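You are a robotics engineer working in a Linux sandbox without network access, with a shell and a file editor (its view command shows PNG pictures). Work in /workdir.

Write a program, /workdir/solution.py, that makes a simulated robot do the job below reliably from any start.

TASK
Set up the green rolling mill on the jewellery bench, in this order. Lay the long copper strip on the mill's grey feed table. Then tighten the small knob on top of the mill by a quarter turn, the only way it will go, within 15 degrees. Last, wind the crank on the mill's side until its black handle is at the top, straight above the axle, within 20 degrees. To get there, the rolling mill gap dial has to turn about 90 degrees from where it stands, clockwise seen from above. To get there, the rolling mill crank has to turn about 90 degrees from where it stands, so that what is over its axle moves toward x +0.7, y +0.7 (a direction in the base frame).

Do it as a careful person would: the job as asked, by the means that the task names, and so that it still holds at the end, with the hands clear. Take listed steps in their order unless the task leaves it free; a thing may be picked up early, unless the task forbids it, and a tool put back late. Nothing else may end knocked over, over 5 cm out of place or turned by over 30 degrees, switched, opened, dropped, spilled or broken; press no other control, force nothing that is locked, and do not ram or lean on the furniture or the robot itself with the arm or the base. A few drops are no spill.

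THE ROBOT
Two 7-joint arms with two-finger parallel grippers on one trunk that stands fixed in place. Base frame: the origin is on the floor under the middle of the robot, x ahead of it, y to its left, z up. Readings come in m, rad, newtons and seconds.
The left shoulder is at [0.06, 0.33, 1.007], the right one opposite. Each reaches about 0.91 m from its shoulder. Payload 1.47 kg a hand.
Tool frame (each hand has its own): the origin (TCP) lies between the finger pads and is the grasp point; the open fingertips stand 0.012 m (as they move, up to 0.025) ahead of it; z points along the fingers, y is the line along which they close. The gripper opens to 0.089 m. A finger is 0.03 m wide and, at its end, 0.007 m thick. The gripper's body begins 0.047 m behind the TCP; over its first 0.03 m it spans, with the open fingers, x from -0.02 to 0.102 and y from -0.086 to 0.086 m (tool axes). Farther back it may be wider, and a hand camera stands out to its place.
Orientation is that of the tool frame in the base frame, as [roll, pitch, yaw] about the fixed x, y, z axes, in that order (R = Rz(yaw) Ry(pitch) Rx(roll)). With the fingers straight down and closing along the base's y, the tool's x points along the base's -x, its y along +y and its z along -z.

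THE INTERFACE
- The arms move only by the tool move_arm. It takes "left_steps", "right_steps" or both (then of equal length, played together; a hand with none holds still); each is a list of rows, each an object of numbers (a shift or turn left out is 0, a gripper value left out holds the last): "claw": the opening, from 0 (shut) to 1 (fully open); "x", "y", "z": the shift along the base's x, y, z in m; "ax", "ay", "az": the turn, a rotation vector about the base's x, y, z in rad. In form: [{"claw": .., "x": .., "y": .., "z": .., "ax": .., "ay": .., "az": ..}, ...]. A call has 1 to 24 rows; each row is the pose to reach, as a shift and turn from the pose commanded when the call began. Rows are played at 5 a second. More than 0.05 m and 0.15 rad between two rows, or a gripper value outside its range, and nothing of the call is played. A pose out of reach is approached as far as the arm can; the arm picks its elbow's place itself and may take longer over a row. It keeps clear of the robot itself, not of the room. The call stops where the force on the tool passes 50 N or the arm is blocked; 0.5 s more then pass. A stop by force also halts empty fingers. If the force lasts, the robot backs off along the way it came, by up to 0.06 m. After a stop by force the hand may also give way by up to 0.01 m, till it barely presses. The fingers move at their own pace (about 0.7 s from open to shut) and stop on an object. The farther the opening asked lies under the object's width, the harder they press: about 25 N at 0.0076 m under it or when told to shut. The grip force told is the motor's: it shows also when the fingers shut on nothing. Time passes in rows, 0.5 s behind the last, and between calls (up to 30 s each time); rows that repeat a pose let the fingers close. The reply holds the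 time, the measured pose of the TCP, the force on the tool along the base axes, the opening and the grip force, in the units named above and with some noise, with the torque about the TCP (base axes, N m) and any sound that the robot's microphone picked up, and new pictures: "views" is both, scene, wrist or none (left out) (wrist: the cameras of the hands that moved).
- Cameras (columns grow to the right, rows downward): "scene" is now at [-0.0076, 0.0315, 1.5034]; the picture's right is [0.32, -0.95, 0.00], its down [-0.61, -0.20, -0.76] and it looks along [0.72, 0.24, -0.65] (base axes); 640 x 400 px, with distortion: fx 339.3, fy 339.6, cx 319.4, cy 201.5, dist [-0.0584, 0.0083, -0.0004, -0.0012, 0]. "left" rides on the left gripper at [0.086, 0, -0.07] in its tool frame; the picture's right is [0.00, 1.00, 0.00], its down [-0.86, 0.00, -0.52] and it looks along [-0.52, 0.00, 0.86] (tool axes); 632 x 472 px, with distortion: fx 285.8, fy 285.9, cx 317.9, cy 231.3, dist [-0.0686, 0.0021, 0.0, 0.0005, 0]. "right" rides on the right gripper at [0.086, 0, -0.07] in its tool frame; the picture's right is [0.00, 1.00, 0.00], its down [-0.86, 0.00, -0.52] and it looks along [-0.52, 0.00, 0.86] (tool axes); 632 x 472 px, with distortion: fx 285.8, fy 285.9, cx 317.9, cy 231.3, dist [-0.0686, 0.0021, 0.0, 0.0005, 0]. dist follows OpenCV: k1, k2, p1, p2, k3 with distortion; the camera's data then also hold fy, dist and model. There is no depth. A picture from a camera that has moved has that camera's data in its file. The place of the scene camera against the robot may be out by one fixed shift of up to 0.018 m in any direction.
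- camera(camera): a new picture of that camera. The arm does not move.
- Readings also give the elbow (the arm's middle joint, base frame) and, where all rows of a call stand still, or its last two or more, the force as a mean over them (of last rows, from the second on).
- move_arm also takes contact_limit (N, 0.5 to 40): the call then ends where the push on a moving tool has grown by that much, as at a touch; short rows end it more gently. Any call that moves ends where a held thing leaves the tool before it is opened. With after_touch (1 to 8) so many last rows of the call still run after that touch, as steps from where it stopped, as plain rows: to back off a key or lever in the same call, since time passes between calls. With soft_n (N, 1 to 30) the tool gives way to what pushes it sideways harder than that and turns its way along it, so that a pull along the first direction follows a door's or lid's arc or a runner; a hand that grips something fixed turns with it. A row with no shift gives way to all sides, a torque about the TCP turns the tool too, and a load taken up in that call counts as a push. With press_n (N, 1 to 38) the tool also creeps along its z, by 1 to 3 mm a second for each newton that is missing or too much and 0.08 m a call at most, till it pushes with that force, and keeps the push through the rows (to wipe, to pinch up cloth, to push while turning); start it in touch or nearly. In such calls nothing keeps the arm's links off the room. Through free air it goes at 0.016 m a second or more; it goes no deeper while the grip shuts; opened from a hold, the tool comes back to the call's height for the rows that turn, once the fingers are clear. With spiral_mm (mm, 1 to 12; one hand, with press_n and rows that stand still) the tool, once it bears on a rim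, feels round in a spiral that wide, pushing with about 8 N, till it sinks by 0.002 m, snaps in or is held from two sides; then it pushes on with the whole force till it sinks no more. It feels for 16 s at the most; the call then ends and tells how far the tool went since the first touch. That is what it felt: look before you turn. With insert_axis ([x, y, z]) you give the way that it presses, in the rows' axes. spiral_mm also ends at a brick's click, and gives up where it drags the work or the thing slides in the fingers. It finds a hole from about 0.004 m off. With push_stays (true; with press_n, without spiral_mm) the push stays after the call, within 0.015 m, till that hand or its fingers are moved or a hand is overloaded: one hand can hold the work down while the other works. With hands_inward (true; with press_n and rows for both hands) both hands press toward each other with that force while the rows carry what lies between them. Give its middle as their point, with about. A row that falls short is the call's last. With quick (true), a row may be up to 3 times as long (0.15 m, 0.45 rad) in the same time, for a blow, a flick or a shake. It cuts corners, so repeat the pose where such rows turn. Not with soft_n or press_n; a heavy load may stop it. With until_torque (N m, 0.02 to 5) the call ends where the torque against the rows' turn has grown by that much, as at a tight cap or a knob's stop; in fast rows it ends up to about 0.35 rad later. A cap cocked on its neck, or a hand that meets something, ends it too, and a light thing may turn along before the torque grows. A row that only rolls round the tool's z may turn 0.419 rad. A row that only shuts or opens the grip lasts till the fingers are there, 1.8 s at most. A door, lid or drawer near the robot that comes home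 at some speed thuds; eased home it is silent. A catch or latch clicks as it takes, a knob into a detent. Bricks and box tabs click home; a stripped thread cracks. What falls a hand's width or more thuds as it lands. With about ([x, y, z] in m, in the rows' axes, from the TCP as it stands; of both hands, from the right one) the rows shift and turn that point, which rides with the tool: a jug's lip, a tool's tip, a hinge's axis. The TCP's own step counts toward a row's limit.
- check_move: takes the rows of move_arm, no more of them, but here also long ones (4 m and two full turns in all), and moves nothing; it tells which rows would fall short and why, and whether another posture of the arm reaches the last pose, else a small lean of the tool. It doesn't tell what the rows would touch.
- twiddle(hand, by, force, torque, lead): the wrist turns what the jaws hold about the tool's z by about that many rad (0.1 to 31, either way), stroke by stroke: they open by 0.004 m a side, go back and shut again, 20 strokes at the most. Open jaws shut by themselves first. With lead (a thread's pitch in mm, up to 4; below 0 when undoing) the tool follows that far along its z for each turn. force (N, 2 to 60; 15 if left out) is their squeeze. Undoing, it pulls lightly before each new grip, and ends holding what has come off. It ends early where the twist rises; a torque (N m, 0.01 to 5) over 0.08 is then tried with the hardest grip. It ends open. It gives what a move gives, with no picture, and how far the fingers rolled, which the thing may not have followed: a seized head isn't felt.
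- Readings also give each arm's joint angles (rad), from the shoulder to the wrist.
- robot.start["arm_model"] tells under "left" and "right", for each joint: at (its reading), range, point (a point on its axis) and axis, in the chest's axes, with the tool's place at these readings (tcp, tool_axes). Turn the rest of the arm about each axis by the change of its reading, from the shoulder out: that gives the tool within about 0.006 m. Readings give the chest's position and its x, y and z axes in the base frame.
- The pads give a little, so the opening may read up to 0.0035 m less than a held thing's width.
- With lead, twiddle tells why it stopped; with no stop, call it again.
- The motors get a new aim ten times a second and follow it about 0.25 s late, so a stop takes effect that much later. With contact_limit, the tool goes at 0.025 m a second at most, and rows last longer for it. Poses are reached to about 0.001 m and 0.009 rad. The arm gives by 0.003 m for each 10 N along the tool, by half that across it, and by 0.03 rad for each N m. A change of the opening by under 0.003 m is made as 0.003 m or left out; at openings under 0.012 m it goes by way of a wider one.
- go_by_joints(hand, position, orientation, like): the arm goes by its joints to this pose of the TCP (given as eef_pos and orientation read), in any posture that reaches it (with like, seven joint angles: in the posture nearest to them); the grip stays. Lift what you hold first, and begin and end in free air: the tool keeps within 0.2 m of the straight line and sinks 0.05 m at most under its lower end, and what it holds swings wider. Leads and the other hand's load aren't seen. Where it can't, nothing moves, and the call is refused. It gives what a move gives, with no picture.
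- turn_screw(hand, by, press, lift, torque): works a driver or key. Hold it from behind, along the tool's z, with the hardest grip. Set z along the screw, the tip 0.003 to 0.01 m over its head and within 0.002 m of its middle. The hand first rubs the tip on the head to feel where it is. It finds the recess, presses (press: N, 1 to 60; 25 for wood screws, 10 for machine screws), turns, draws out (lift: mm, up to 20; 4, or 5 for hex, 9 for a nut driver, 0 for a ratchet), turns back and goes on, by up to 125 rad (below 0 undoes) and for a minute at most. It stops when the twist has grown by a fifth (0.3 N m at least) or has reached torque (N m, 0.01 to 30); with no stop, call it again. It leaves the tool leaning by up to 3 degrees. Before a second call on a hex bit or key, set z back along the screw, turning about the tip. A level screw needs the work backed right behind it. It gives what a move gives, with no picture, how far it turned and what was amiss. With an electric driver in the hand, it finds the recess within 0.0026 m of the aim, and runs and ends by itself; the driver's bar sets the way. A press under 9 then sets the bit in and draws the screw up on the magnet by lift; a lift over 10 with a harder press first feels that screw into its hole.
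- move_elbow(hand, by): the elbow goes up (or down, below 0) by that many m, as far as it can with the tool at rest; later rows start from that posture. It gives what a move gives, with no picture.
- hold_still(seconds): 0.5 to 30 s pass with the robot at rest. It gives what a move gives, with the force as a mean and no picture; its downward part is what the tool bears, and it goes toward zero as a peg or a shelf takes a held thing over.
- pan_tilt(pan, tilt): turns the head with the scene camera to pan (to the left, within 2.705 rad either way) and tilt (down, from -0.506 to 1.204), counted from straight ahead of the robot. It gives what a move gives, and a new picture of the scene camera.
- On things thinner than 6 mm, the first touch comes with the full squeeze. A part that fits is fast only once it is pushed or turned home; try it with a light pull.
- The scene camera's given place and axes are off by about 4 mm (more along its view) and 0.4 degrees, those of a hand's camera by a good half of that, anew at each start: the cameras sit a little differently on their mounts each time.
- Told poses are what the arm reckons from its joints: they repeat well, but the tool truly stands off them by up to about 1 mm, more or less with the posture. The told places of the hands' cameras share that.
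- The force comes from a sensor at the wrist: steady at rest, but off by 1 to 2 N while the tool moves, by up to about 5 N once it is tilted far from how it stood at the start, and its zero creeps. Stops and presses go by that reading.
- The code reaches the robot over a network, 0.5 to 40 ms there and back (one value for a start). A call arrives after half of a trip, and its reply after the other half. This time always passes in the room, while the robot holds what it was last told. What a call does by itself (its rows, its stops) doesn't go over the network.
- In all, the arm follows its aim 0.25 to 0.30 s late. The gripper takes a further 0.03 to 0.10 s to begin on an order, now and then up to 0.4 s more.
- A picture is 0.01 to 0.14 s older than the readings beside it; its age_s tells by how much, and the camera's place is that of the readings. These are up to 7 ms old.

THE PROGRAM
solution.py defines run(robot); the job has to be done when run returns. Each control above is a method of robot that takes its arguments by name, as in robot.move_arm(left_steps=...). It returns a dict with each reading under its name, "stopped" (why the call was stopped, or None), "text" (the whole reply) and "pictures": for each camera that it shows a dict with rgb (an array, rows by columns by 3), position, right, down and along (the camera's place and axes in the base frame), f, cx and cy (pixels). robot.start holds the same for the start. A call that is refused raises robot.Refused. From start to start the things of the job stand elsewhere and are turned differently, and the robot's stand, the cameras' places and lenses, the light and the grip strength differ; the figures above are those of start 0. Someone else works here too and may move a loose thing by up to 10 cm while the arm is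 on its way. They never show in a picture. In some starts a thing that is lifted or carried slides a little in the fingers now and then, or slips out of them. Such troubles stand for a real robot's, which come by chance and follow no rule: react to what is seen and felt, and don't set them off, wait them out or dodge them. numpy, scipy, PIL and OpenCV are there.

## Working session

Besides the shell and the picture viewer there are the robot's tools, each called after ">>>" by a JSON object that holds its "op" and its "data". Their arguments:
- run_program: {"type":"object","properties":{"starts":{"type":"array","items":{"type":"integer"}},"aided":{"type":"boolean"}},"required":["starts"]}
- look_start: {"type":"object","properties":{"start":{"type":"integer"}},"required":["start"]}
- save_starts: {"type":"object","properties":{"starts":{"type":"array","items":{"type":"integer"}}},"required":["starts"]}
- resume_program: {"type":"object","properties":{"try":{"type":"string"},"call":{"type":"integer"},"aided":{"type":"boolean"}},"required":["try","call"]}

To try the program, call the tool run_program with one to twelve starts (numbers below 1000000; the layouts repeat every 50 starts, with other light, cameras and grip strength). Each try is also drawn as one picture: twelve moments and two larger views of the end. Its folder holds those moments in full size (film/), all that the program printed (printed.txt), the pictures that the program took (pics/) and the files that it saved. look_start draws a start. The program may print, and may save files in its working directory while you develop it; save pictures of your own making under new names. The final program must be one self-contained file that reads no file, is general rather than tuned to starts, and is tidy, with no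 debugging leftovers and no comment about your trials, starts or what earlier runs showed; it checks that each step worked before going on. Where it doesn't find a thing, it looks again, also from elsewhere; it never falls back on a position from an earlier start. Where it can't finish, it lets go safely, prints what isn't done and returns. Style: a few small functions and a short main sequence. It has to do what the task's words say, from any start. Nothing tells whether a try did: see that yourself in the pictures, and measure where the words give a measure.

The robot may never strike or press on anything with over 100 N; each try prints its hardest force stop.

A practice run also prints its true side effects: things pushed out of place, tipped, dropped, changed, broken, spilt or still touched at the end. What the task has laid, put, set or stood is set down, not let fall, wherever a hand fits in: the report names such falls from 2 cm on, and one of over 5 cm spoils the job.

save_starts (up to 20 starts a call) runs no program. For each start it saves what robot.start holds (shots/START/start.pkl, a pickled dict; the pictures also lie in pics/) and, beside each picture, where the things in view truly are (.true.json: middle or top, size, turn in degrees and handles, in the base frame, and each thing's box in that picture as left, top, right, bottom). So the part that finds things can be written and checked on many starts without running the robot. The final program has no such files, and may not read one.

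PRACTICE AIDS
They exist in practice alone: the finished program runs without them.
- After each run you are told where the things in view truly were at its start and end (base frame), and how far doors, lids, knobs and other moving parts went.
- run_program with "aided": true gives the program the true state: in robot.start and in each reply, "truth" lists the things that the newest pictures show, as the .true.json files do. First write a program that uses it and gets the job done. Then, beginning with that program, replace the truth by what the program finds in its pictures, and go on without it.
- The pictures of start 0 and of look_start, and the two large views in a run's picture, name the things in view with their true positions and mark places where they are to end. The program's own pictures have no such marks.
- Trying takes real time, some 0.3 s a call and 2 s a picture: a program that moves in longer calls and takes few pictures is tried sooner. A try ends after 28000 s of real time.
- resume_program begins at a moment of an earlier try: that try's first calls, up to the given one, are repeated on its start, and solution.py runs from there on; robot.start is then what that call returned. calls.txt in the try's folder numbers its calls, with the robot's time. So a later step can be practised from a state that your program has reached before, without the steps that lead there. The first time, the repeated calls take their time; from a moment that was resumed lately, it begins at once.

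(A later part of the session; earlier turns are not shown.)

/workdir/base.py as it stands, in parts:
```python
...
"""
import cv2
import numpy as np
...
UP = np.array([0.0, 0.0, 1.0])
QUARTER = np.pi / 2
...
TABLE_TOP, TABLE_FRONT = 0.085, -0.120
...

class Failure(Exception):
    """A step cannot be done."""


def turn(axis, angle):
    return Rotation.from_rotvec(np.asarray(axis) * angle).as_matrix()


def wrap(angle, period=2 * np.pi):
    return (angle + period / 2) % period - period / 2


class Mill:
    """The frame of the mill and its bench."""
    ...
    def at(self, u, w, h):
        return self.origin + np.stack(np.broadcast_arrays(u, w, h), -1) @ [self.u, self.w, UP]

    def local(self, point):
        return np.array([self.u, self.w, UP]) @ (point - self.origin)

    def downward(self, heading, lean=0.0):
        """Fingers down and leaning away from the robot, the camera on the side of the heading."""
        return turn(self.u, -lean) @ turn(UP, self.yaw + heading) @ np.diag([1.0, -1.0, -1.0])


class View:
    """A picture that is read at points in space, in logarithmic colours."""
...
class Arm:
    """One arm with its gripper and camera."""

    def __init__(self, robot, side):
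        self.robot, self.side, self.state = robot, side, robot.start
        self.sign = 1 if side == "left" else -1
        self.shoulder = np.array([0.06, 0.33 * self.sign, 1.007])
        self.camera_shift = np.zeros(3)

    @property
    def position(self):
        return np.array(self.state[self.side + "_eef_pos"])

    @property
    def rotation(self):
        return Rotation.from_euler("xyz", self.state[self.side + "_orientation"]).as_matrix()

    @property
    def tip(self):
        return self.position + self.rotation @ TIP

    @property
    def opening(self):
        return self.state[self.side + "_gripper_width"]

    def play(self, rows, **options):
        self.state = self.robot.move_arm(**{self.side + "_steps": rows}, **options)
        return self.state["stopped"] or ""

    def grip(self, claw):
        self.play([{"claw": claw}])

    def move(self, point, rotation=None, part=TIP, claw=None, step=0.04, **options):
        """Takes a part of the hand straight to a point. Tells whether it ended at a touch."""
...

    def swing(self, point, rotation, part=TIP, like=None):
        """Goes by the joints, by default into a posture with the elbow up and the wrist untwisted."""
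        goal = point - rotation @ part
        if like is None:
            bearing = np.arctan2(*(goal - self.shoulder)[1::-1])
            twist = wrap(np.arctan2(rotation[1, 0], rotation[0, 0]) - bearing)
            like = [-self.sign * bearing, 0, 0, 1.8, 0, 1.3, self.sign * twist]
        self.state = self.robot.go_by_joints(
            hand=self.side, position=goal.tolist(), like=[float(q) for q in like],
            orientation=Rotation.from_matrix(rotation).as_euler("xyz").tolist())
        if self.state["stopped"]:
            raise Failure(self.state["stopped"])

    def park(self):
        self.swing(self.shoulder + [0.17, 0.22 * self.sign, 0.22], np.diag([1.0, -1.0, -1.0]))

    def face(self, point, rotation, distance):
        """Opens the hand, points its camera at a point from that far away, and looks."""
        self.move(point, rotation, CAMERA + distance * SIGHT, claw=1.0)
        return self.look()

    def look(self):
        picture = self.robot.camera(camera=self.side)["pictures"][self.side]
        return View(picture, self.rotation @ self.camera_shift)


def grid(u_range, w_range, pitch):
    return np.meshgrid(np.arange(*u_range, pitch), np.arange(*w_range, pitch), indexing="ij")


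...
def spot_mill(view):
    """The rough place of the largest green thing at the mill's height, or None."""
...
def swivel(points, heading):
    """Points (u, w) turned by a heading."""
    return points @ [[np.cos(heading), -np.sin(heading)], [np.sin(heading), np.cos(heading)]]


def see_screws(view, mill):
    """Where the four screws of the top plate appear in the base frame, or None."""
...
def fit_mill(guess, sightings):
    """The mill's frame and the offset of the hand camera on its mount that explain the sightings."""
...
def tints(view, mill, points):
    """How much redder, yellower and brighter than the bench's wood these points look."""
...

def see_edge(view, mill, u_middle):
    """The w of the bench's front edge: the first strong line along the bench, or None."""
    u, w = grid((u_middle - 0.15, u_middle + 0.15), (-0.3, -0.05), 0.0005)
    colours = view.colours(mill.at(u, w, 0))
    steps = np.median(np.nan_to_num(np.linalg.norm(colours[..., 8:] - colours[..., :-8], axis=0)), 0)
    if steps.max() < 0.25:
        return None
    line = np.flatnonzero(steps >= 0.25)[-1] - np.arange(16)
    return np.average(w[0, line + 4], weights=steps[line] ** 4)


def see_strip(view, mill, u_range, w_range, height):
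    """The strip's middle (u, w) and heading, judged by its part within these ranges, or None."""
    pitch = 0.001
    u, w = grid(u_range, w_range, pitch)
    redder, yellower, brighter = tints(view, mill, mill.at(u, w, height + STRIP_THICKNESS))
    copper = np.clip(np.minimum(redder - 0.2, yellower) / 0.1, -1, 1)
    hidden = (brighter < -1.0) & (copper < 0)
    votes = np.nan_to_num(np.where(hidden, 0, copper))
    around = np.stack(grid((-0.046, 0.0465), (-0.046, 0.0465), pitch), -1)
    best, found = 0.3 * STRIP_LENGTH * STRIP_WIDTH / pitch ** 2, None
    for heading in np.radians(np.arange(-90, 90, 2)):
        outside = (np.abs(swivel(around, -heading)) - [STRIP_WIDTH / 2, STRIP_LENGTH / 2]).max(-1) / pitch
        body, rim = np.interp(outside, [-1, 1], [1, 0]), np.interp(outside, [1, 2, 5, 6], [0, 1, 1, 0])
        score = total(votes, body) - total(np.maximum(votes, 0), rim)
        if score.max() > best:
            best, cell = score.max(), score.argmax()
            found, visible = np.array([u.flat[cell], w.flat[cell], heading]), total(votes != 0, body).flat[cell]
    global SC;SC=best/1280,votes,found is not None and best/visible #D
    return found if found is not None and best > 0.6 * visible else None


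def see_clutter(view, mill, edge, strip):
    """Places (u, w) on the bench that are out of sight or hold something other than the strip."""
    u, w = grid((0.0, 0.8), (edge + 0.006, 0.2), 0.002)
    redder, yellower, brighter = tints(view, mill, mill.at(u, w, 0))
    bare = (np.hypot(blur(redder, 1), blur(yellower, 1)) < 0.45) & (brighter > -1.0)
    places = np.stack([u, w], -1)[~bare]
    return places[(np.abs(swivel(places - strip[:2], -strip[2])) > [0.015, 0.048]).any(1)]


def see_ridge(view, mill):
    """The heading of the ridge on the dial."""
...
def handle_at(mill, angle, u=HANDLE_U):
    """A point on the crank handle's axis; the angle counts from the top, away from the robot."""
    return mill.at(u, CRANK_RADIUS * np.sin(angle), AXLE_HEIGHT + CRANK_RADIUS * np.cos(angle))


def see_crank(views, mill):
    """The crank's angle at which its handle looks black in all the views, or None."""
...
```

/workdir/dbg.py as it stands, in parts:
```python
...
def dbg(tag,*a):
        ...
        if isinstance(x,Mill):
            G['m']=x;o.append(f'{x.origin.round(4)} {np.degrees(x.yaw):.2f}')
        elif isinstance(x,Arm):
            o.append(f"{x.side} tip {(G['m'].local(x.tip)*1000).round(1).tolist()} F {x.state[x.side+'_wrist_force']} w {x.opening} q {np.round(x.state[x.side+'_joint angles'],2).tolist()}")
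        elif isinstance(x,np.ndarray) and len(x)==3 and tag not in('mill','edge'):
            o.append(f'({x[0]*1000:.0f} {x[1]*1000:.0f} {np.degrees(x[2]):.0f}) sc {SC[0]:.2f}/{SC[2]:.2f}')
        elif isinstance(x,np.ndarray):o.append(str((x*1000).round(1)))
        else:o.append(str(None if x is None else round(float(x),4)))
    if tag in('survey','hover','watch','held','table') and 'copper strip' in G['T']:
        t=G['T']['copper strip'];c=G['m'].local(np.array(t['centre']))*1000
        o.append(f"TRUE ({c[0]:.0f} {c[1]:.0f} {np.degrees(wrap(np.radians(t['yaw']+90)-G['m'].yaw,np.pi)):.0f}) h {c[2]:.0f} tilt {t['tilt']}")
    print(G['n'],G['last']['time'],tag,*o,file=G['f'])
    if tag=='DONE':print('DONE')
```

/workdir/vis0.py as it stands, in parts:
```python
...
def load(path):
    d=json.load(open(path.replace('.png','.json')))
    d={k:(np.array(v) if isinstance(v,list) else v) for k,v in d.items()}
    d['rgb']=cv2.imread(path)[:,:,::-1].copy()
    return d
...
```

View /workdir/v/a.png

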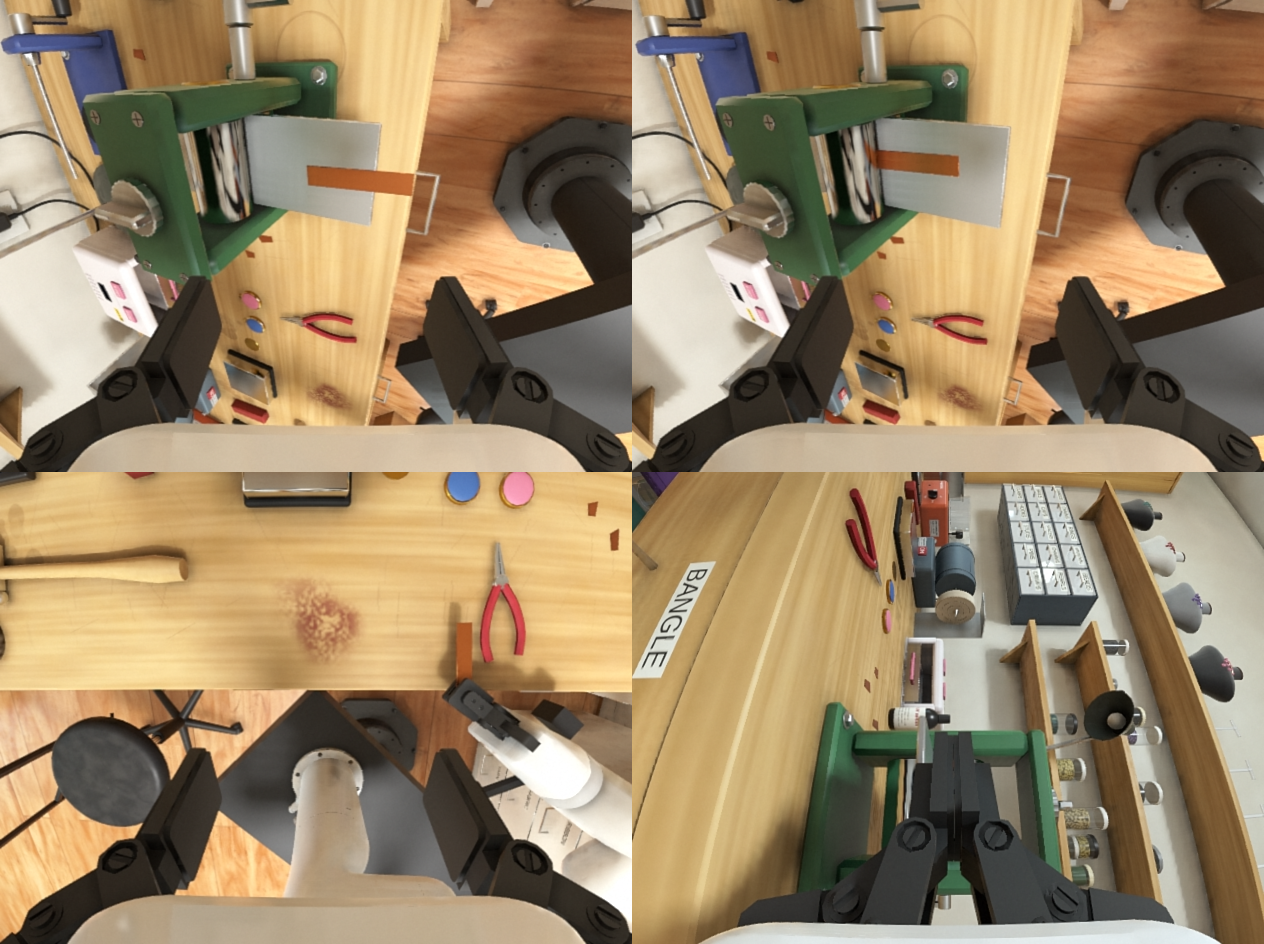

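```bash
cd /workdir && sed -n 84,94p runs/017_start20/calls.txt; head -1 runs/017_start20/log.txt; cat base.py > solution.py && cat >> solution.py <<'EOF'

def run(robot):
    left = Arm(robot, "left")
    mill = Mill(0.622, 0.240, np.radians(45))
    def show():
        s = left.state
        t = [t for t in robot.camera(camera="left")["truth"] if t["name"] == "copper strip"]
        print(s["time"], (mill.local(left.tip) * 1000).round(1), s["left_wrist_force"], left.opening, s["stopped"], t and ((mill.local(np.array(t[0]["centre"])) * 1000).round(1), t[0]["yaw"], t[0]["tilt"]))
    show()
    left.move(left.tip + 0.045 * UP)
    show()
    left.face(mill.at(0, -0.08, TABLE_TOP), mill.downward(-QUARTER, 0.4), 0.22)
    show()
EOF
```

```text
84 108.6 s move_arm
85 108.6 s camera
86 110.1 s move_arm
87 111.0 s move_arm
88 112.3 s move_arm
89 113.5 s move_arm
90 114.8 s move_arm
91 115.8 s move_arm
92 117.0 s move_arm
93 117.0 s camera
94 118.2 s move_arm
10 15.3 mill [0.6231 0.241  0.86  ] 44.96 [ 1.  -1.3 -2.8]
```

>>> {"op": "resume_program", "data": {"try": "017_start20", "call": 90, "aided": true}}

```text
start 20: the program ran to its end; ended at 120 s after 6 calls; force stops 0; side effects: none; picture: runs/019_start20/film.png
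truly, at the start (base frame, m): copper strip middle [0.187, 0.535, 0.861], turned -82.0 degrees; rolling mill feed table top [0.576, 0.194, 0.945], turned -45.0 degrees; rolling mill gap dial middle [0.622, 0.24, 1.047], turned to 0.0 degrees (shut 0.0, open 210.0); rolling mill crank middle [0.698, 0.121, 0.922], turned to 90.0 degrees (shut 0.0, open 360.0)
truly, at the end (base frame, m): copper strip middle [0.596, 0.206, 0.946], turned -42.0 degrees; rolling mill feed table top [0.576, 0.194, 0.945], turned -45.0 degrees; rolling mill gap dial middle [0.622, 0.24, 1.047], turned to 0.0 degrees (shut 0.0, open 210.0); rolling mill crank middle [0.698, 0.121, 0.922], turned to 90.0 degrees (shut 0.0, open 360.0); upper roller bearings middle [0.622, 0.24, 0.968], slid to -0.0002 (shut 0.0, open 0.001); upper mill roller middle [0.622, 0.24, 0.968], turned to 30.0 degrees (shut 0.0, open 360.0); lower mill roller middle [0.622, 0.24, 0.923], turned to -30.0 degrees (shut 0.0, open 360.0); copper offcut middle [0.552, 0.368, 0.861], turned 54.0 degrees; nylon jaw pliers jaw middle [0.406, 0.389, 0.865], turned to 0.0 degrees (shut 0.0, open 24.0); copper offcut middle [0.548, 0.414, 0.861], turned 45.0 degrees; nylon jaw pliers middle [0.392, 0.413, 0.865], turned 57.0 degrees; resin bottle middle [0.644, 0.474, 0.91], turned -45.0 degrees; wire reel middle [0.842, 0.219, 0.871], turned 45.0 degrees; bangle drawer middle [0.586, 0.345, 0.736], slid to 0.0 (shut 0.0, open 0.332); resin pendant middle [0.488, 0.488, 0.863], turned -45.0 degrees; copper offcut middle [0.827, 0.318, 0.861], turned -147.0 degrees
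truly, parts that move: rolling mill gap dial turns from 0 (shut) to 210 (open) degrees: 0 at the start, 0 to 0 on the way, 0 at the end; rolling mill crank turns from 0 (shut) to 360 (open) degrees: 90 at the start, 90 to 90 on the way, 90 at the end; upper roller bearings slides from 0 (shut) to 1 (open) mm: -0.2 at the start, -0.2 to -0.2 on the way, -0.2 at the end; upper mill roller turns from 0 (shut) to 360 (open) degrees: 30 at the start, 30 to 30 on the way, 30 at the end; lower mill roller turns from 0 (shut) to 360 (open) degrees: -30 at the start, -30 to -30 on the way, -30 at the end; nylon jaw pliers jaw turns from 0 (shut) to 24 (open) degrees: 0 at the start, 0 to 0 on the way, 0 at the end; bangle drawer slides from 0 (shut) to 332 (open) mm: 0 at the start, 0 to 0 on the way, 0 at the end; work lamp switch slides from 0 (shut) to 2 (open) mm: -0 at the start, -0 to -0 on the way, -0 at the end
117.8 [ -1.5 -67.8  88.3] [-1.7, -1.4, 4.7] 0.0 None (array([ -5.7, -42.4,  86. ]), -42.0, 0)
119.0 [-1.00e-01 -6.63e+01  1.31e+02] [-0.6, 0.0, 0.7] 0.0 None (array([ -5.7, -42.4,  86. ]), -42.0, 0)
120.1 [  11.8 -123.8  187.9] [-0.3, 0.4, 0.4] 0.0888 None (array([ -5.7, -42.4,  86. ]), -42.0, 0)
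```

```bash
cd /workdir && cat base.py > solution.py && cat >> solution.py <<'EOF'

def run(robot):
    left = Arm(robot, "left")
    mill = Mill(0.622, 0.240, np.radians(45))
    def show():
        s = left.state
        t = [t for t in robot.camera(camera="left")["truth"] if t["name"] == "copper strip"]
        print(s["time"], (mill.local(left.tip) * 1000).round(1), s["left_wrist_force"], left.opening, s["stopped"], t and ((mill.local(np.array(t[0]["centre"])) * 1000).round(1), t[0]["yaw"], t[0]["tilt"]))
    show()
EOF
```

```text
(no output)
```

>>> {"op": "resume_program", "data": {"try": "017_start20", "call": 88, "aided": true}}

```text
start 20: the program ran to its end; ended at 115 s after 1 calls; force stops 0; side effects: copper strip is still touched; picture: runs/020_start20/film.png
truly, at the start (base frame, m): copper strip middle [0.187, 0.535, 0.861], turned -82.0 degrees; rolling mill feed table top [0.576, 0.194, 0.945], turned -45.0 degrees; rolling mill gap dial middle [0.622, 0.24, 1.047], turned to 0.0 degrees (shut 0.0, open 210.0); rolling mill crank middle [0.698, 0.121, 0.922], turned to 90.0 degrees (shut 0.0, open 360.0)
truly, at the end (base frame, m): copper strip middle [0.571, 0.184, 0.946], turned -42.0 degrees; rolling mill feed table top [0.576, 0.194, 0.945], turned -45.0 degrees; rolling mill gap dial middle [0.622, 0.24, 1.047], turned to 0.0 degrees (shut 0.0, open 210.0); rolling mill crank middle [0.698, 0.121, 0.922], turned to 90.0 degrees (shut 0.0, open 360.0); upper roller bearings middle [0.622, 0.24, 0.968], slid to -0.0002 (shut 0.0, open 0.001); upper mill roller middle [0.622, 0.24, 0.968], turned to 30.0 degrees (shut 0.0, open 360.0); lower mill roller middle [0.622, 0.24, 0.923], turned to -30.0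 degrees (shut 0.0, open 360.0); nylon jaw pliers jaw middle [0.406, 0.389, 0.865], turned to 0.0 degrees (shut 0.0, open 24.0); bangle drawer middle [0.586, 0.345, 0.736], slid to 0.0 (shut 0.0, open 0.332); nylon jaw pliers middle [0.392, 0.413, 0.865], turned 57.0 degrees; wire reel middle [0.842, 0.219, 0.871], turned 45.0 degrees; resin bottle middle [0.644, 0.474, 0.91], turned -45.0 degrees; copper offcut middle [0.827, 0.318, 0.861], turned -147.0 degrees; resin pendant middle [0.488, 0.488, 0.863], turned -45.0 degrees; resin pendant middle [0.446, 0.53, 0.863], turned -45.0 degrees; polishing cloth middle [0.881, -0.038, 0.861], its own corners [[0.894, -0.158, 0.865], [1.005, -0.022, 0.861], [0.866, 0.087, 0.861], [0.757, -0.054, 0.861]], 97% lying open
truly, parts that move: rolling mill gap dial turns from 0 (shut) to 210 (open) degrees: 0 at the start, 0 to 0 on the way, 0 at the end; rolling mill crank turns from 0 (shut) to 360 (open) degrees: 90 at the start, 90 to 90 on the way, 90 at the end; upper roller bearings slides from 0 (shut) to 1 (open) mm: -0.2 at the start, -0.2 to -0.2 on the way, -0.2 at the end; upper mill roller turns from 0 (shut) to 360 (open) degrees: 30 at the start, 30 to 30 on the way, 30 at the end; lower mill roller turns from 0 (shut) to 360 (open) degrees: -30 at the start, -30 to -30 on the way, -30 at the end; nylon jaw pliers jaw turns from 0 (shut) to 24 (open) degrees: 0 at the start, 0 to 0 on the way, 0 at the end; bangle drawer slides from 0 (shut) to 332 (open) mm: 0 at the start, 0 to 0 on the way, 0 at the end; work lamp switch slides from 0 (shut) to 2 (open) mm: -0 at the start, -0 to -0 on the way, -0 at the end
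115.3 [   0.6 -105.9   88.4] [-0.4, 0.0, 1.6] 0.0 stopped in row 1 (left hand): the force on the tool changed by as much as was asked; the commanded pose now lies on the row's line, as far along as the tool got (array([ -3.5, -75.7,  86. ]), -42.0, 0)
```

>>> {"op": "resume_program", "data": {"try": "017_start20", "call": 87, "aided": true}}

```text
start 20: the program ran to its end; ended at 114 s after 1 calls; force stops 0; side effects: none; picture: runs/021_start20/film.png
truly, at the start (base frame, m): copper strip middle [0.187, 0.535, 0.861], turned -82.0 degrees; rolling mill feed table top [0.576, 0.194, 0.945], turned -45.0 degrees; rolling mill gap dial middle [0.622, 0.24, 1.047], turned to 0.0 degrees (shut 0.0, open 210.0); rolling mill crank middle [0.698, 0.121, 0.922], turned to 90.0 degrees (shut 0.0, open 360.0)
truly, at the end (base frame, m): copper strip middle [0.571, 0.184, 0.946], turned -42.0 degrees; rolling mill feed table top [0.576, 0.194, 0.945], turned -45.0 degrees; rolling mill gap dial middle [0.622, 0.24, 1.047], turned to 0.0 degrees (shut 0.0, open 210.0); rolling mill crank middle [0.698, 0.121, 0.922], turned to 90.0 degrees (shut 0.0, open 360.0); upper roller bearings middle [0.622, 0.24, 0.968], slid to -0.0002 (shut 0.0, open 0.001); upper mill roller middle [0.622, 0.24, 0.968], turned to 30.0 degrees (shut 0.0, open 360.0); lower mill roller middle [0.622, 0.24, 0.923], turned to -30.0 degrees (shut 0.0, open 360.0); nylon jaw pliers jaw middle [0.406, 0.389, 0.865], turned to 0.0 degrees (shut 0.0, open 24.0); bangle drawer middle [0.586, 0.345, 0.736], slid to 0.0 (shut 0.0, open 0.332); nylon jaw pliers middle [0.392, 0.413, 0.865], turned 57.0 degrees; wire reel middle [0.842, 0.219, 0.871], turned 45.0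 degrees; resin bottle middle [0.644, 0.474, 0.91], turned -45.0 degrees; copper offcut middle [0.827, 0.318, 0.861], turned -147.0 degrees; resin pendant middle [0.488, 0.488, 0.863], turned -45.0 degrees; resin pendant middle [0.446, 0.53, 0.863], turned -45.0 degrees; polishing cloth middle [0.881, -0.038, 0.861], its own corners [[0.894, -0.158, 0.865], [1.005, -0.022, 0.861], [0.866, 0.087, 0.861], [0.757, -0.054, 0.861]], 97% lying open
truly, parts that move: rolling mill gap dial turns from 0 (shut) to 210 (open) degrees: 0 at the start, 0 to 0 on the way, 0 at the end; rolling mill crank turns from 0 (shut) to 360 (open) degrees: 90 at the start, 90 to 90 on the way, 90 at the end; upper roller bearings slides from 0 (shut) to 1 (open) mm: -0.2 at the start, -0.2 to -0.2 on the way, -0.2 at the end; upper mill roller turns from 0 (shut) to 360 (open) degrees: 30 at the start, 30 to 30 on the way, 30 at the end; lower mill roller turns from 0 (shut) to 360 (open) degrees: -30 at the start, -30 to -30 on the way, -30 at the end; nylon jaw pliers jaw turns from 0 (shut) to 24 (open) degrees: 0 at the start, 0 to 0 on the way, 0 at the end; bangle drawer slides from 0 (shut) to 332 (open) mm: 0 at the start, 0 to 0 on the way, 0 at the end; work lamp switch slides from 0 (shut) to 2 (open) mm: -0 at the start, -0 to -0 on the way, -0 at the end
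114.0 [   1.1 -105.7   98.1] [-0.3, 0.1, 0.6] 0.0 None (array([ -3.5, -75.7,  86. ]), -42.0, 0)
```

```bash
cd /workdir && cat vis0.py | head -30; cat > t8.py <<'EOF'
import glob, re, time, json, numpy as np, sys
exec(open('base.py').read())
from vis0 import load
bad=0;n=0;T=0
for d in sorted(glob.glob('runs/01[67]_start*')):
    L=open(d+'/log.txt').read()
    m=re.search(r'mill \[\s*(\S+)\s+(\S+)\s+\S+\s*\] (\S+)',L)
    mill=Mill(float(m[1]),float(m[2]),np.radians(float(m[3])))
    for f in sorted(glob.glob(d+'/pics/*_left.png'))[4:12]:
        p=load(f); v=View(p)
        if mill.local(v.position)[0]<0.12: continue
        t=time.time(); s=see_strip(v,mill,(0.0,0.8),(-0.138,0.2),0); T+=time.time()-t; n+=1
        if s is None: print(f,None); continue
        # hide the strip and look for the runner-up
        class V2:
            def colours(self,pts):
                c=v.colours(pts); loc=(pts-mill.origin)@np.array([mill.u,mill.w]).T
                inside=(np.abs(swivel(loc-s[:2],-s[2]))<[0.014,0.05]).all(-1)
                return np.where(inside,np.nan,c)
        s2=see_strip(V2(),mill,(0.0,0.8),(-0.138,0.2),0)
        if s2 is not None: bad+=1; print(f,s.round(3),'runner-up',s2.round(3),SC[0],SC[2])
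print(n,bad,T/n)
EOF
python3 t8.py
```

```text
import numpy as np, cv2, json
def load(path):
    d=json.load(open(path.replace('.png','.json')))
    d={k:(np.array(v) if isinstance(v,list) else v) for k,v in d.items()}
    d['rgb']=cv2.imread(path)[:,:,::-1].copy()
    return d
def project(c,P):
    P=np.asarray(P,float);d=P-c['position']
    z=d@c['along'];z=np.where(z>1e-3,z,np.nan)
    x=d@c['right']/z;y=d@c['down']/z
    k1,k2,p1,p2,k3=c['dist'];r2=x*x+y*y
    r2=np.where(r2<3.2,r2,np.nan)
    g=1+k1*r2+k2*r2**2+k3*r2**3
    xd=x*g+2*p1*x*y+p2*(r2+2*x*x);yd=y*g+p1*(r2+2*y*y)+2*p2*x*y
    return np.stack([c['f']*xd+c['cx'],c['fy']*yd+c['cy']],-1)
def ray(c,px):
    K=np.array([[c['f'],0,c['cx']],[0,c['fy'],c['cy']],[0,0,1]])
    n=cv2.undistortPointsIter(np.array(px,float).reshape(-1,1,2),K,np.array(c['dist'],float),None,None,(3,50,1e-9)).reshape(-1,2)
    return n[:,:1]*c['right']+n[:,1:]*c['down']+c['along']
def onplane(c,px,z):
    r=ray(c,px);return c['position']+r*((z-c['position'][2])/r[:,2:])
def ortho(c,o,ex,ey,nx,ny,res):
    i,j=np.meshgrid(np.arange(nx)-nx/2,np.arange(ny)-ny/2)
    P=np.array(o)+res*(i[...,None]*np.array(ex)+j[...,None]*np.array(ey))
    m=np.nan_to_num(project(c,P),nan=-10).astype(np.float32)
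    return cv2.remap(c['rgb'],m[...,0],m[...,1],cv2.INTER_CUBIC)
def grid(im,res,step=.01):
    im=im.copy();ny,nx=im.shape[:2];k=step/res
    for a in range(-int(nx/2/k),int(nx/2/k)+1):
        x=int(round(nx/2+a*k));ov=im.copy();cv2.line(ov,(x,0),(x,ny),(255,0,255) if a%5 else (0,0,255),1);im=cv2.addWeighted(im,.7,ov,.3,0)
171 0 1.6862897050310994
```

```bash
cd /workdir && cp base.py base_v1.py && cp steps.py steps_v1.py && python3 - <<'EOF'
s=open('base.py').read()
a=s.index('import cv2'); b=s.index('class Failure')
s=s[:a]+'''from collections import namedtuple

import cv2
import numpy as np
from scipy.optimize import least_squares
from scipy.spatial import cKDTree
from scipy.spatial.transform import Rotation

UP = np.array([0.0, 0.0, 1.0])
QUARTER = np.pi / 2

# The hand, in its tool frame: camera, line of sight, middle and corner of the fingertips.
CAMERA = np.array([0.086, 0.0, -0.07])
SIGHT = np.array([-0.34, 0.0, 0.94])
TIP = np.array([0.0, 0.0, 0.0245])
CORNER = np.array([-0.015, 0.0, 0.0245])

# The shapes of the bench, the mill and the strip.
Top = namedtuple("Top", "height front back sides")
TABLE = Top(0.085, -0.120, -0.010, (-0.05, 0.05))
BENCH_TOP, PLATE_TOP = 0.86, 0.180
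SCREWS = np.array([[1, 1], [1, -1], [-1, -1], [-1, 1]]) * [0.051, 0.018]
RIDGE_TOP, RIDGE_GRIP = 0.200, 0.1925
AXLE_HEIGHT, CRANK_RADIUS, HANDLE_U = 0.062, 0.045, -0.160
STRIP_LENGTH, STRIP_WIDTH, STRIP_THICKNESS = 0.080, 0.016, 0.001
PALEST_WOOD = np.array([0.12, 0.3, 0.0])

# An upright hand needs ELBOW_ROOM beside the mill; nearer to it the hand works at a SLANT.
ELBOW_ROOM, SLANT = 0.19, 0.7
# The strip is pinched from the side when its middle is only INSIDE within the bench's edge.
INSIDE, PINCH_HEADING = 0.011, np.radians(55)
PINCH_POSTURE = [0.3, 0.7, 0.5, 2.0, 2.2, 1.0, 1.7]
STRIP_HOME = np.array([0.0, -0.068])


'''+s[b:]
s=s.replace('''    def downward(self, heading, lean=0.0):
        """Fingers down and leaning away from the robot, the camera on the side of the heading."""
        return turn(self.u, -lean) @ turn(UP, self.yaw + heading) @ np.diag([1.0, -1.0, -1.0])
''','''    def downward(self, heading, lean=0.0, slant=0.0):
        """Fingers down, leaning toward +w and slanting toward -u, the camera on the heading's side."""
        upright = turn(UP, self.yaw + heading) @ np.diag([1.0, -1.0, -1.0])
        return turn(self.u, -lean) @ turn(self.w, -slant) @ upright
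''')
s=s.replace('''        self.camera_shift = np.zeros(3)

''','''        self.rest = self.shoulder + [0.17, 0.22 * self.sign, 0.22]
        self.camera_shift = np.zeros(3)

''',1)
s=s.replace('''    def play(self, rows''','''    @property
    def parked(self):
        return np.linalg.norm(self.tip - self.rest) < 0.02

    @property
    def holds_strip(self):
        return STRIP_THICKNESS / 2 < self.opening < 0.006

    def play(self, rows''')
s=s.replace('''    def swing(self, point''','''    def touch(self, point, part=TIP, force=2.0):
        """Creeps toward a point. Tells whether it has met something."""
        return self.move(point, part=part, step=0.002, contact_limit=force)

    def swing(self, point''')
s=s.replace('''        self.swing(self.shoulder + [0.17, 0.22 * self.sign, 0.22], np.diag([1.0, -1.0, -1.0]))
''','''        """Lifts the hand above the mill's height and takes it out of the way."""
        if not self.parked:
            if self.tip[2] < BENCH_TOP + 0.23:
                self.move(np.r_[self.tip[:2], BENCH_TOP + 0.24])
            self.swing(self.rest, np.diag([1.0, -1.0, -1.0]))
''')
s=s.replace('''def see_strip(view, mill, u_range, w_range, height):
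    """The strip's middle (u, w) and heading, judged by its part within these ranges, or None."""
    pitch = 0.001
    u, w = grid(u_range, w_range, pitch)
    redder, yellower, brighter = tints(view, mill, mill.at(u, w, height + STRIP_THICKNESS))
''','''def see_strip(view, mill, top):
    """The strip's middle and heading (u, w, heading), judged by its part on this top, or None."""
    pitch = 0.001
    u, w = grid(top.sides, (top.front + 0.002, top.back), pitch)
    redder, yellower, brighter = tints(view, mill, mill.at(u, w, top.height + STRIP_THICKNESS))
''')
s=s.replace('''def see_clutter(view, mill, edge, strip):''','''def see_clutter(view, mill, bench, strip):''')
s=s.replace('''grid((0.0, 0.8), (edge + 0.006, 0.2), 0.002)''','''grid(bench.sides, (bench.front + 0.006, bench.back), 0.002)''')
s=s.replace('''def see_edge(view, mill, u_middle):
    """The w of the bench's front edge: the first strong line along the bench, or None."""''','''def see_bench(view, mill, u_middle):
    """The bench top left of the mill, whose front is the first strong line along it, or None."""''')
s=s.replace('''    return np.average(w[0, line + 4], weights=steps[line] ** 4)
''','''    return Top(0.0, np.average(w[0, line + 4], weights=steps[line] ** 4), 0.2, (0.0, 0.8))
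''')
open('base.py','w').write(s)
EOF
cat > steps.py <<'EOF'


def find_mill(robot, left, right):
    """The mill's frame and the arm next to it, whose camera is calibrated on the way."""
    for pan in (0.0, 0.5, -0.5):
        place = spot_mill(View(robot.pan_tilt(pan=pan, tilt=0.7)["pictures"]["scene"]))
        if place is not None:
            break
    else:
        raise Failure("the mill is not in sight")
    arm = left if place[1] > 0 else right
    mill, sightings = Mill(*place, np.arctan2(place[1], place[0])), []
    arm.swing(mill.at(0, -0.05, 0.37), mill.downward(0, 0.35), CAMERA)
    for heading, distance in ((0, 0.2), (0, 0.17), (-QUARTER, 0.17), (-0.8, 0.24), (0.5, 0.18), (-0.4, 0.16)):
        view = arm.face(mill.at(0, 0, PLATE_TOP), mill.downward(heading, 0.35), distance)
        screws = see_screws(view, mill)
        if screws is not None:
            sightings.append((arm.rotation, view.position, screws))
            mill, shift = fit_mill(mill, sightings)
        if len(sightings) == 3:
            arm.camera_shift = shift
            dbg('mill', mill, shift) #D
            return mill, arm
    raise Failure("the mill's top plate is not seen clearly")


def approach(arm, mill):
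    """Brings the hand to a free place above and in front of the mill."""
    if arm.parked:
        arm.swing(mill.at(0, -0.13, 0.25), mill.downward(-QUARTER, 0.4))
    else:
        arm.move(mill.at(0, -0.13, 0.25))


def survey(arm, mill):
    """Looks along the bench for its top, the strip and the other things lying there."""
    for u, w, slant in ((0.24, -0.10, 0), (0.24, -0.12, SLANT), (0.42, -0.08, 0), (0.30, -0.13, 0)):
        arm.swing(mill.at(u, w, 0.33), mill.downward(-QUARTER, slant=slant), CAMERA)
        arm.grip(1.0)
        view = arm.look()
        bench = see_bench(view, mill, u + 0.15 - 0.3 * slant)
        strip = None if bench is None else see_strip(view, mill, bench)
        dbg('survey', strip, bench and bench.front) #D
        if strip is not None:
            return bench, strip, see_clutter(view, mill, bench, strip)
    raise Failure("the strip is not in sight")


def same_place(one, other, within):
    return np.linalg.norm(one[:2] - other[:2]) < within and abs(wrap(one[2] - other[2], np.pi)) < within / 0.04


def look_closely(arm, mill, bench, strip):
    """The strip as seen from right above it, or None if it is lost."""
    for _ in range(4):
        aim, slant = strip[:2], SLANT if strip[0] < ELBOW_ROOM else 0
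        strip = see_strip(arm.face(mill.at(*aim, 0), mill.downward(-QUARTER, slant=slant), 0.19), mill, bench)
        dbg('hover', strip) #D
        if strip is None or np.linalg.norm(strip[:2] - aim) < 0.025:
            return strip
    return None


def drag(arm, mill, top, strip, goal, rotation, reach=0.0, spin=None):
    """Presses the fingertips on the strip, `reach` beyond its middle, and slides it to the goal (u, w).

    To spin it on the way, the fingers press on both its ends. It is left alone if it has been moved.
    """
    claw, force = (0.0, 5) if spin is None else (0.6, 7)
    part = CORNER if rotation[2, 0] > 0.1 else TIP
    start = mill.at(*(strip[:2] + swivel(np.array([0, reach]), strip[2])), top.height)
    arm.move(start + 0.045 * UP, rotation, part, claw)
    if not arm.touch(start - 0.007 * UP, part):
        raise Failure("the fingers find nothing to press on")
    dbg('touch', arm) #D
    seen = see_strip(arm.look(), mill, top)
    dbg('under', seen) #D
    if seen is None or same_place(seen, strip, 0.015):
        press = {"press_n": force, "insert_axis": [0, 0, -1]}
        shift = mill.at(*goal, 0) - mill.at(*strip[:2], 0)
        arm.play([{}] * 3, **press)
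        arm.move(arm.tip + shift, turn(UP, spin or 0) @ rotation, step=0.012, **press)
        dbg('slid', arm) #D
    arm.move(arm.tip + 0.045 * UP)


def free_spot(strip, w, clutter):
    """The place at this w, as near to the mill as can be, where the strip can be slid and turned."""
    distance = cKDTree(clutter).query
    ends = np.concatenate([swivel(np.array([[0, -0.033], [0, 0.033]]), strip[2] * k) for k in (0, 0.5, 1)])

    def cost(u):
        way = np.linspace(strip[:2], (u, w), 15)[:, None] + ends
        return np.maximum(0.028 - distance(way)[0], 0).sum() + 0.05 * u

    return np.array([min(np.arange(ELBOW_ROOM + 0.015, 0.6, 0.005), key=cost), w])


def slide_to_edge(arm, mill):
    """Slides the strip until it points at the robot with one end out over the bench's edge."""
    strip = None
    for _ in range(16):
        if strip is None:
            bench, strip, clutter = survey(arm, mill)
        strip = look_closely(arm, mill, bench, strip)
        if strip is None:
            arm.move(arm.tip + 0.12 * UP)
            continue
        u, w, along = strip
        goal, inside, spin = free_spot(strip, bench.front + 0.055, clutter), w - bench.front, 0.0
        heading = wrap(along - QUARTER + 0.43, np.pi) - 0.43
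        dbg('plan', goal, inside) #D
        if u < ELBOW_ROOM:
            goal[0] = ELBOW_ROOM + 0.015
            drag(arm, mill, bench, strip, goal, mill.downward(-QUARTER, slant=SLANT))
        elif abs(along) > (0.13 if inside > 0.045 else 0.22) or abs(u - goal[0]) > 0.025 or inside > 0.075:
            spin = np.clip(-1.25 * along, -1.1, min(1.1, 1.48 - heading))
            drag(arm, mill, bench, strip, goal, mill.downward(heading), spin=spin)
        elif inside > INSIDE + 0.003:
            goal = np.array([u, bench.front + INSIDE])
            drag(arm, mill, bench, strip, goal, mill.downward(heading), reach=0.017)
        else:
            return bench, strip
        strip = np.r_[goal, along + spin]
    raise Failure("the strip does not slide to the bench's edge")


def touch_edge(arm, mill, edge_point):
    """Feels for an edge with the fingers' corner and stands off it a little."""
    if not arm.touch(edge_point + 0.01 * mill.w, CORNER, 2.5):
        raise Failure("the fingers do not find the edge")
    dbg('edge', arm, mill.local(arm.position + arm.rotation @ CORNER)) #D
    arm.move(arm.tip - 0.002 * mill.w)


def pick_up(left, right, mill, bench, strip):
    """Pinches the strip's overhanging end, if the left camera shows it still there, and lifts it."""
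    edge = bench.front
    u = strip[0] + (edge - 0.015 - strip[1]) * np.tan(strip[2]) + 0.003
    level = turn(UP, mill.yaw + PINCH_HEADING) @ [[0, 0, 1], [1, 0, 0], [0, 1, 0]]
    left.move(left.tip + 0.1 * UP, claw=1.0)
    left.move(mill.at(u + 0.15, -0.06, 0.33), mill.downward(0, 0.26), CAMERA)
    right.swing(mill.at(u - 0.1, edge - 0.06, 0.14), level, CORNER, PINCH_POSTURE)
    right.move(mill.at(u - 0.06, edge - 0.04, 0.0015), level, CORNER, claw=0.3)
    right.move(mill.at(u, edge - 0.012, 0.0015), level, CORNER)
    touch_edge(right, mill, mill.at(u, edge, 0.0015))
    seen = see_strip(left.look(), mill, bench)
    dbg('watch', seen) #D
    if seen is not None and same_place(seen, strip, 0.008):
        right.grip(0.0)
        dbg('grip', right) #D
        right.move(right.tip + 0.015 * UP, step=0.01)
        right.move(mill.at(u, edge + 0.025, 0.04), level, CORNER, step=0.02)
        dbg('held', right) #D


def set_down(arm, mill):
    """Carries the held strip to the feed table and lets go of it there, its end still overhanging."""
    u, height = 0.003, TABLE.height + 0.003
    for place in ((0.15, -0.115, 0.04), (0.10, -0.13, height + 0.01), (u, -0.13, height + 0.01), (u, -0.13, height)):
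        if not arm.holds_strip:
            return
        arm.move(mill.at(*place), part=CORNER, step=0.025)
        dbg('carry', arm) #D
    touch_edge(arm, mill, mill.at(u, TABLE.front, height))
    arm.touch(arm.tip - 0.006 * UP, force=1.5)
    dbg('down', arm) #D
    arm.grip(0.25)


def bring_strip(left, right, mill):
    """Takes the strip from the bench to the feed table."""
    right.park()
    pick_up(left, right, mill, *slide_to_edge(left, mill))
    set_down(right, mill)
    right.move(right.tip - 0.06 * mill.w, step=0.02)
    right.park()
    left.park()


def strip_on_table(arm, mill):
    """The strip's place on the feed table, or None."""
    for heading, lean in ((-QUARTER, 0.4), (-0.5, 0.6)):
        view = arm.face(mill.at(0, -0.08, TABLE.height), mill.downward(heading, lean), 0.22)
        strip = see_strip(view, mill, TABLE)
        dbg('table', strip) #D
        if strip is not None:
            return strip
    return None


def lay_strip(arm, mill, left, right):
    """Tells whether the strip lies in the middle of the feed table, and takes it there if not."""
    approach(arm, mill)
    strip = strip_on_table(arm, mill)
    if strip is None:
        approach(arm, mill)
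        bring_strip(left, right, mill)
    elif np.abs(strip[:2] - STRIP_HOME).max() > 0.011:
        reach = max(TABLE.front + 0.012 - strip[1], -0.03)
        drag(arm, mill, TABLE, strip, STRIP_HOME, mill.downward(-QUARTER, 0.45), reach)
    else:
        return True
    return False


def dial_heading(arm, mill):
    approach(arm, mill)
    return see_ridge(arm.face(mill.at(0, 0, RIDGE_TOP), mill.downward(0, 0.35), 0.16), mill)


def turn_dial(arm, mill, goal):
    """Tells whether the dial's ridge has this heading, and turns it there if not."""
    error = wrap(dial_heading(arm, mill) - goal - QUARTER / 2, np.pi) + QUARTER / 2
    dbg('ridge', np.degrees(goal + error), SC) #D
    if abs(error) < np.radians(7):
        return True
    point, rotation = mill.at(0, 0, RIDGE_GRIP), turn(UP, goal + error) @ mill.downward(0, 0.26)
    arm.move(point, rotation, TIP + [0, 0, 0.035], claw=0.4)
    arm.move(point, step=0.01)
    arm.grip(0.0)
    dbg('dialgrip', arm) #D
    if arm.opening > 0.004:
        for angle in np.linspace(0, -error, 4)[1:]:
            arm.move(point, turn(UP, angle) @ rotation)
            dbg('dial', arm) #D
    arm.grip(0.4)
    arm.move(point, part=TIP + [0, 0, 0.05])
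    return False


def crank_angle(arm, mill):
    """Looks at the crank from two sides."""
    approach(arm, mill)
    for u, height in ((0.0, 0.35), (-0.08, 0.33)):
        views = []
        for w, lean in ((-0.01, 0.35), (-0.12, 0.6)):
            arm.move(mill.at(u, w, height), mill.downward(0, lean), CAMERA, claw=1.0)
            views.append(arm.look())
        angle = see_crank(views, mill)
        dbg('crank', angle and np.degrees(angle), SC.max()) #D
        if angle is not None:
            return angle
    raise Failure("the crank's handle is not in sight")


def wind_crank(arm, mill):
    """Tells whether the crank's handle is at the top, and leads it there in a loose grip if not."""
    angle = crank_angle(arm, mill)
    if abs(angle) < np.radians(10):
        return True
    rotation = mill.downward(-QUARTER, QUARTER / 2, 0.45 * (mill.local(arm.shoulder)[0] - HANDLE_U))
    fork, above = np.array([0, 0, 0.006]), mill.at(-0.13, -0.08, 0.24)
    arm.move(above, rotation, fork, claw=0.55)
    arm.move(handle_at(mill, angle), part=fork + [0, 0, 0.06])
    arm.move(handle_at(mill, angle), part=fork, step=0.015)
    arm.grip(0.0)
    dbg('crankgrip', arm) #D
    if arm.opening > 0.015:
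        arm.grip(0.26)
        for between in np.linspace(angle, 0, 7)[1:]:
            arm.move(handle_at(mill, between), rotation, fork, step=0.006)
            dbg('wind', arm) #D
    arm.grip(0.55)
    arm.move(arm.tip - 0.08 * rotation[:, 2])
    arm.move(above, part=fork)
    return False


def let_go(arm):
    """Sets down what the hand holds, opens it, draws it back and parks it, as far as that can be done."""
    try:
        if arm.holds_strip:
            arm.touch(arm.tip - 0.11 * UP)
        if not arm.parked:
            arm.move(arm.tip + 0.005 * UP, claw=min(arm.opening / 0.089 + 0.25, 1.0))
            arm.move(arm.tip - 0.06 * arm.rotation[:, 2])
            arm.park()
    except (Failure, arm.robot.Refused) as trouble:
        print(f"The {arm.side} hand stays where it is:", trouble)


def persist(arms, step, *arguments):
    """Repeats a step until it finds its work done. After a mishap the hands let go and start afresh."""
    mishaps = 0
    for _ in range(10):
        try:
            if step(*arguments):
                return
        except (Failure, arms[0].robot.Refused):
            import traceback;traceback.print_exc();dbg('MISHAP') #D
            mishaps += 1
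            if mishaps > 2:
                raise
            for arm in arms:
                let_go(arm)
    raise Failure("it does not come right")


def run(robot):
    dbg('init', robot) #D
    left, right = Arm(robot, "left"), Arm(robot, "right")
    arms = sorted((left, right), key=lambda arm: -arm.sign * arm.position[1])
    to_do = ["laying the strip", "tightening the dial", "winding the crank", "checking the strip"]
    try:
        for arm in arms:
            arm.park()
        mill, near = find_mill(robot, left, right)
        persist(arms, lay_strip, near, mill, left, right)
        to_do.pop(0)
        persist(arms, turn_dial, near, mill, dial_heading(near, mill) - QUARTER)
        to_do.pop(0)
        persist(arms, wind_crank, near, mill)
        to_do.pop(0)
        persist(arms, lay_strip, near, mill, left, right)
        dbg('DONE') #D
    except (Failure, robot.Refused) as trouble:
        import traceback;traceback.print_exc() #D
        print(f"Not done: {', '.join(to_do)} ({trouble})")
    for arm in arms:
        let_go(arm)
EOF
sed -i "s/('survey','hover','watch','held','table')/('survey','hover','watch','under','table')/" dbg.py
cat base.py steps.py dbg.py > solution.py && python3 -c "import solution" && python3 - <<'EOF'
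exec(open('/workdir/base.py').read())
m=Mill(0,0,0)
R=m.downward(-QUARTER,slant=0.7)
print('x',R[:,0].round(2),'z',R[:,2].round(2),'u',m.u)
s=0.3
print(np.abs(turn(m.u,-QUARTER/2)@turn(m.w,-s)@m.downward(-QUARTER)-m.downward(-QUARTER,QUARTER/2,s)).max())
print(m.downward(-QUARTER,0.45)[2,0])
EOF
```

```text
x [ 0.   -0.76  0.64] z [ 0.   -0.64 -0.76] u [0. 1. 0.]
0.0
9.658175017773335e-17
```

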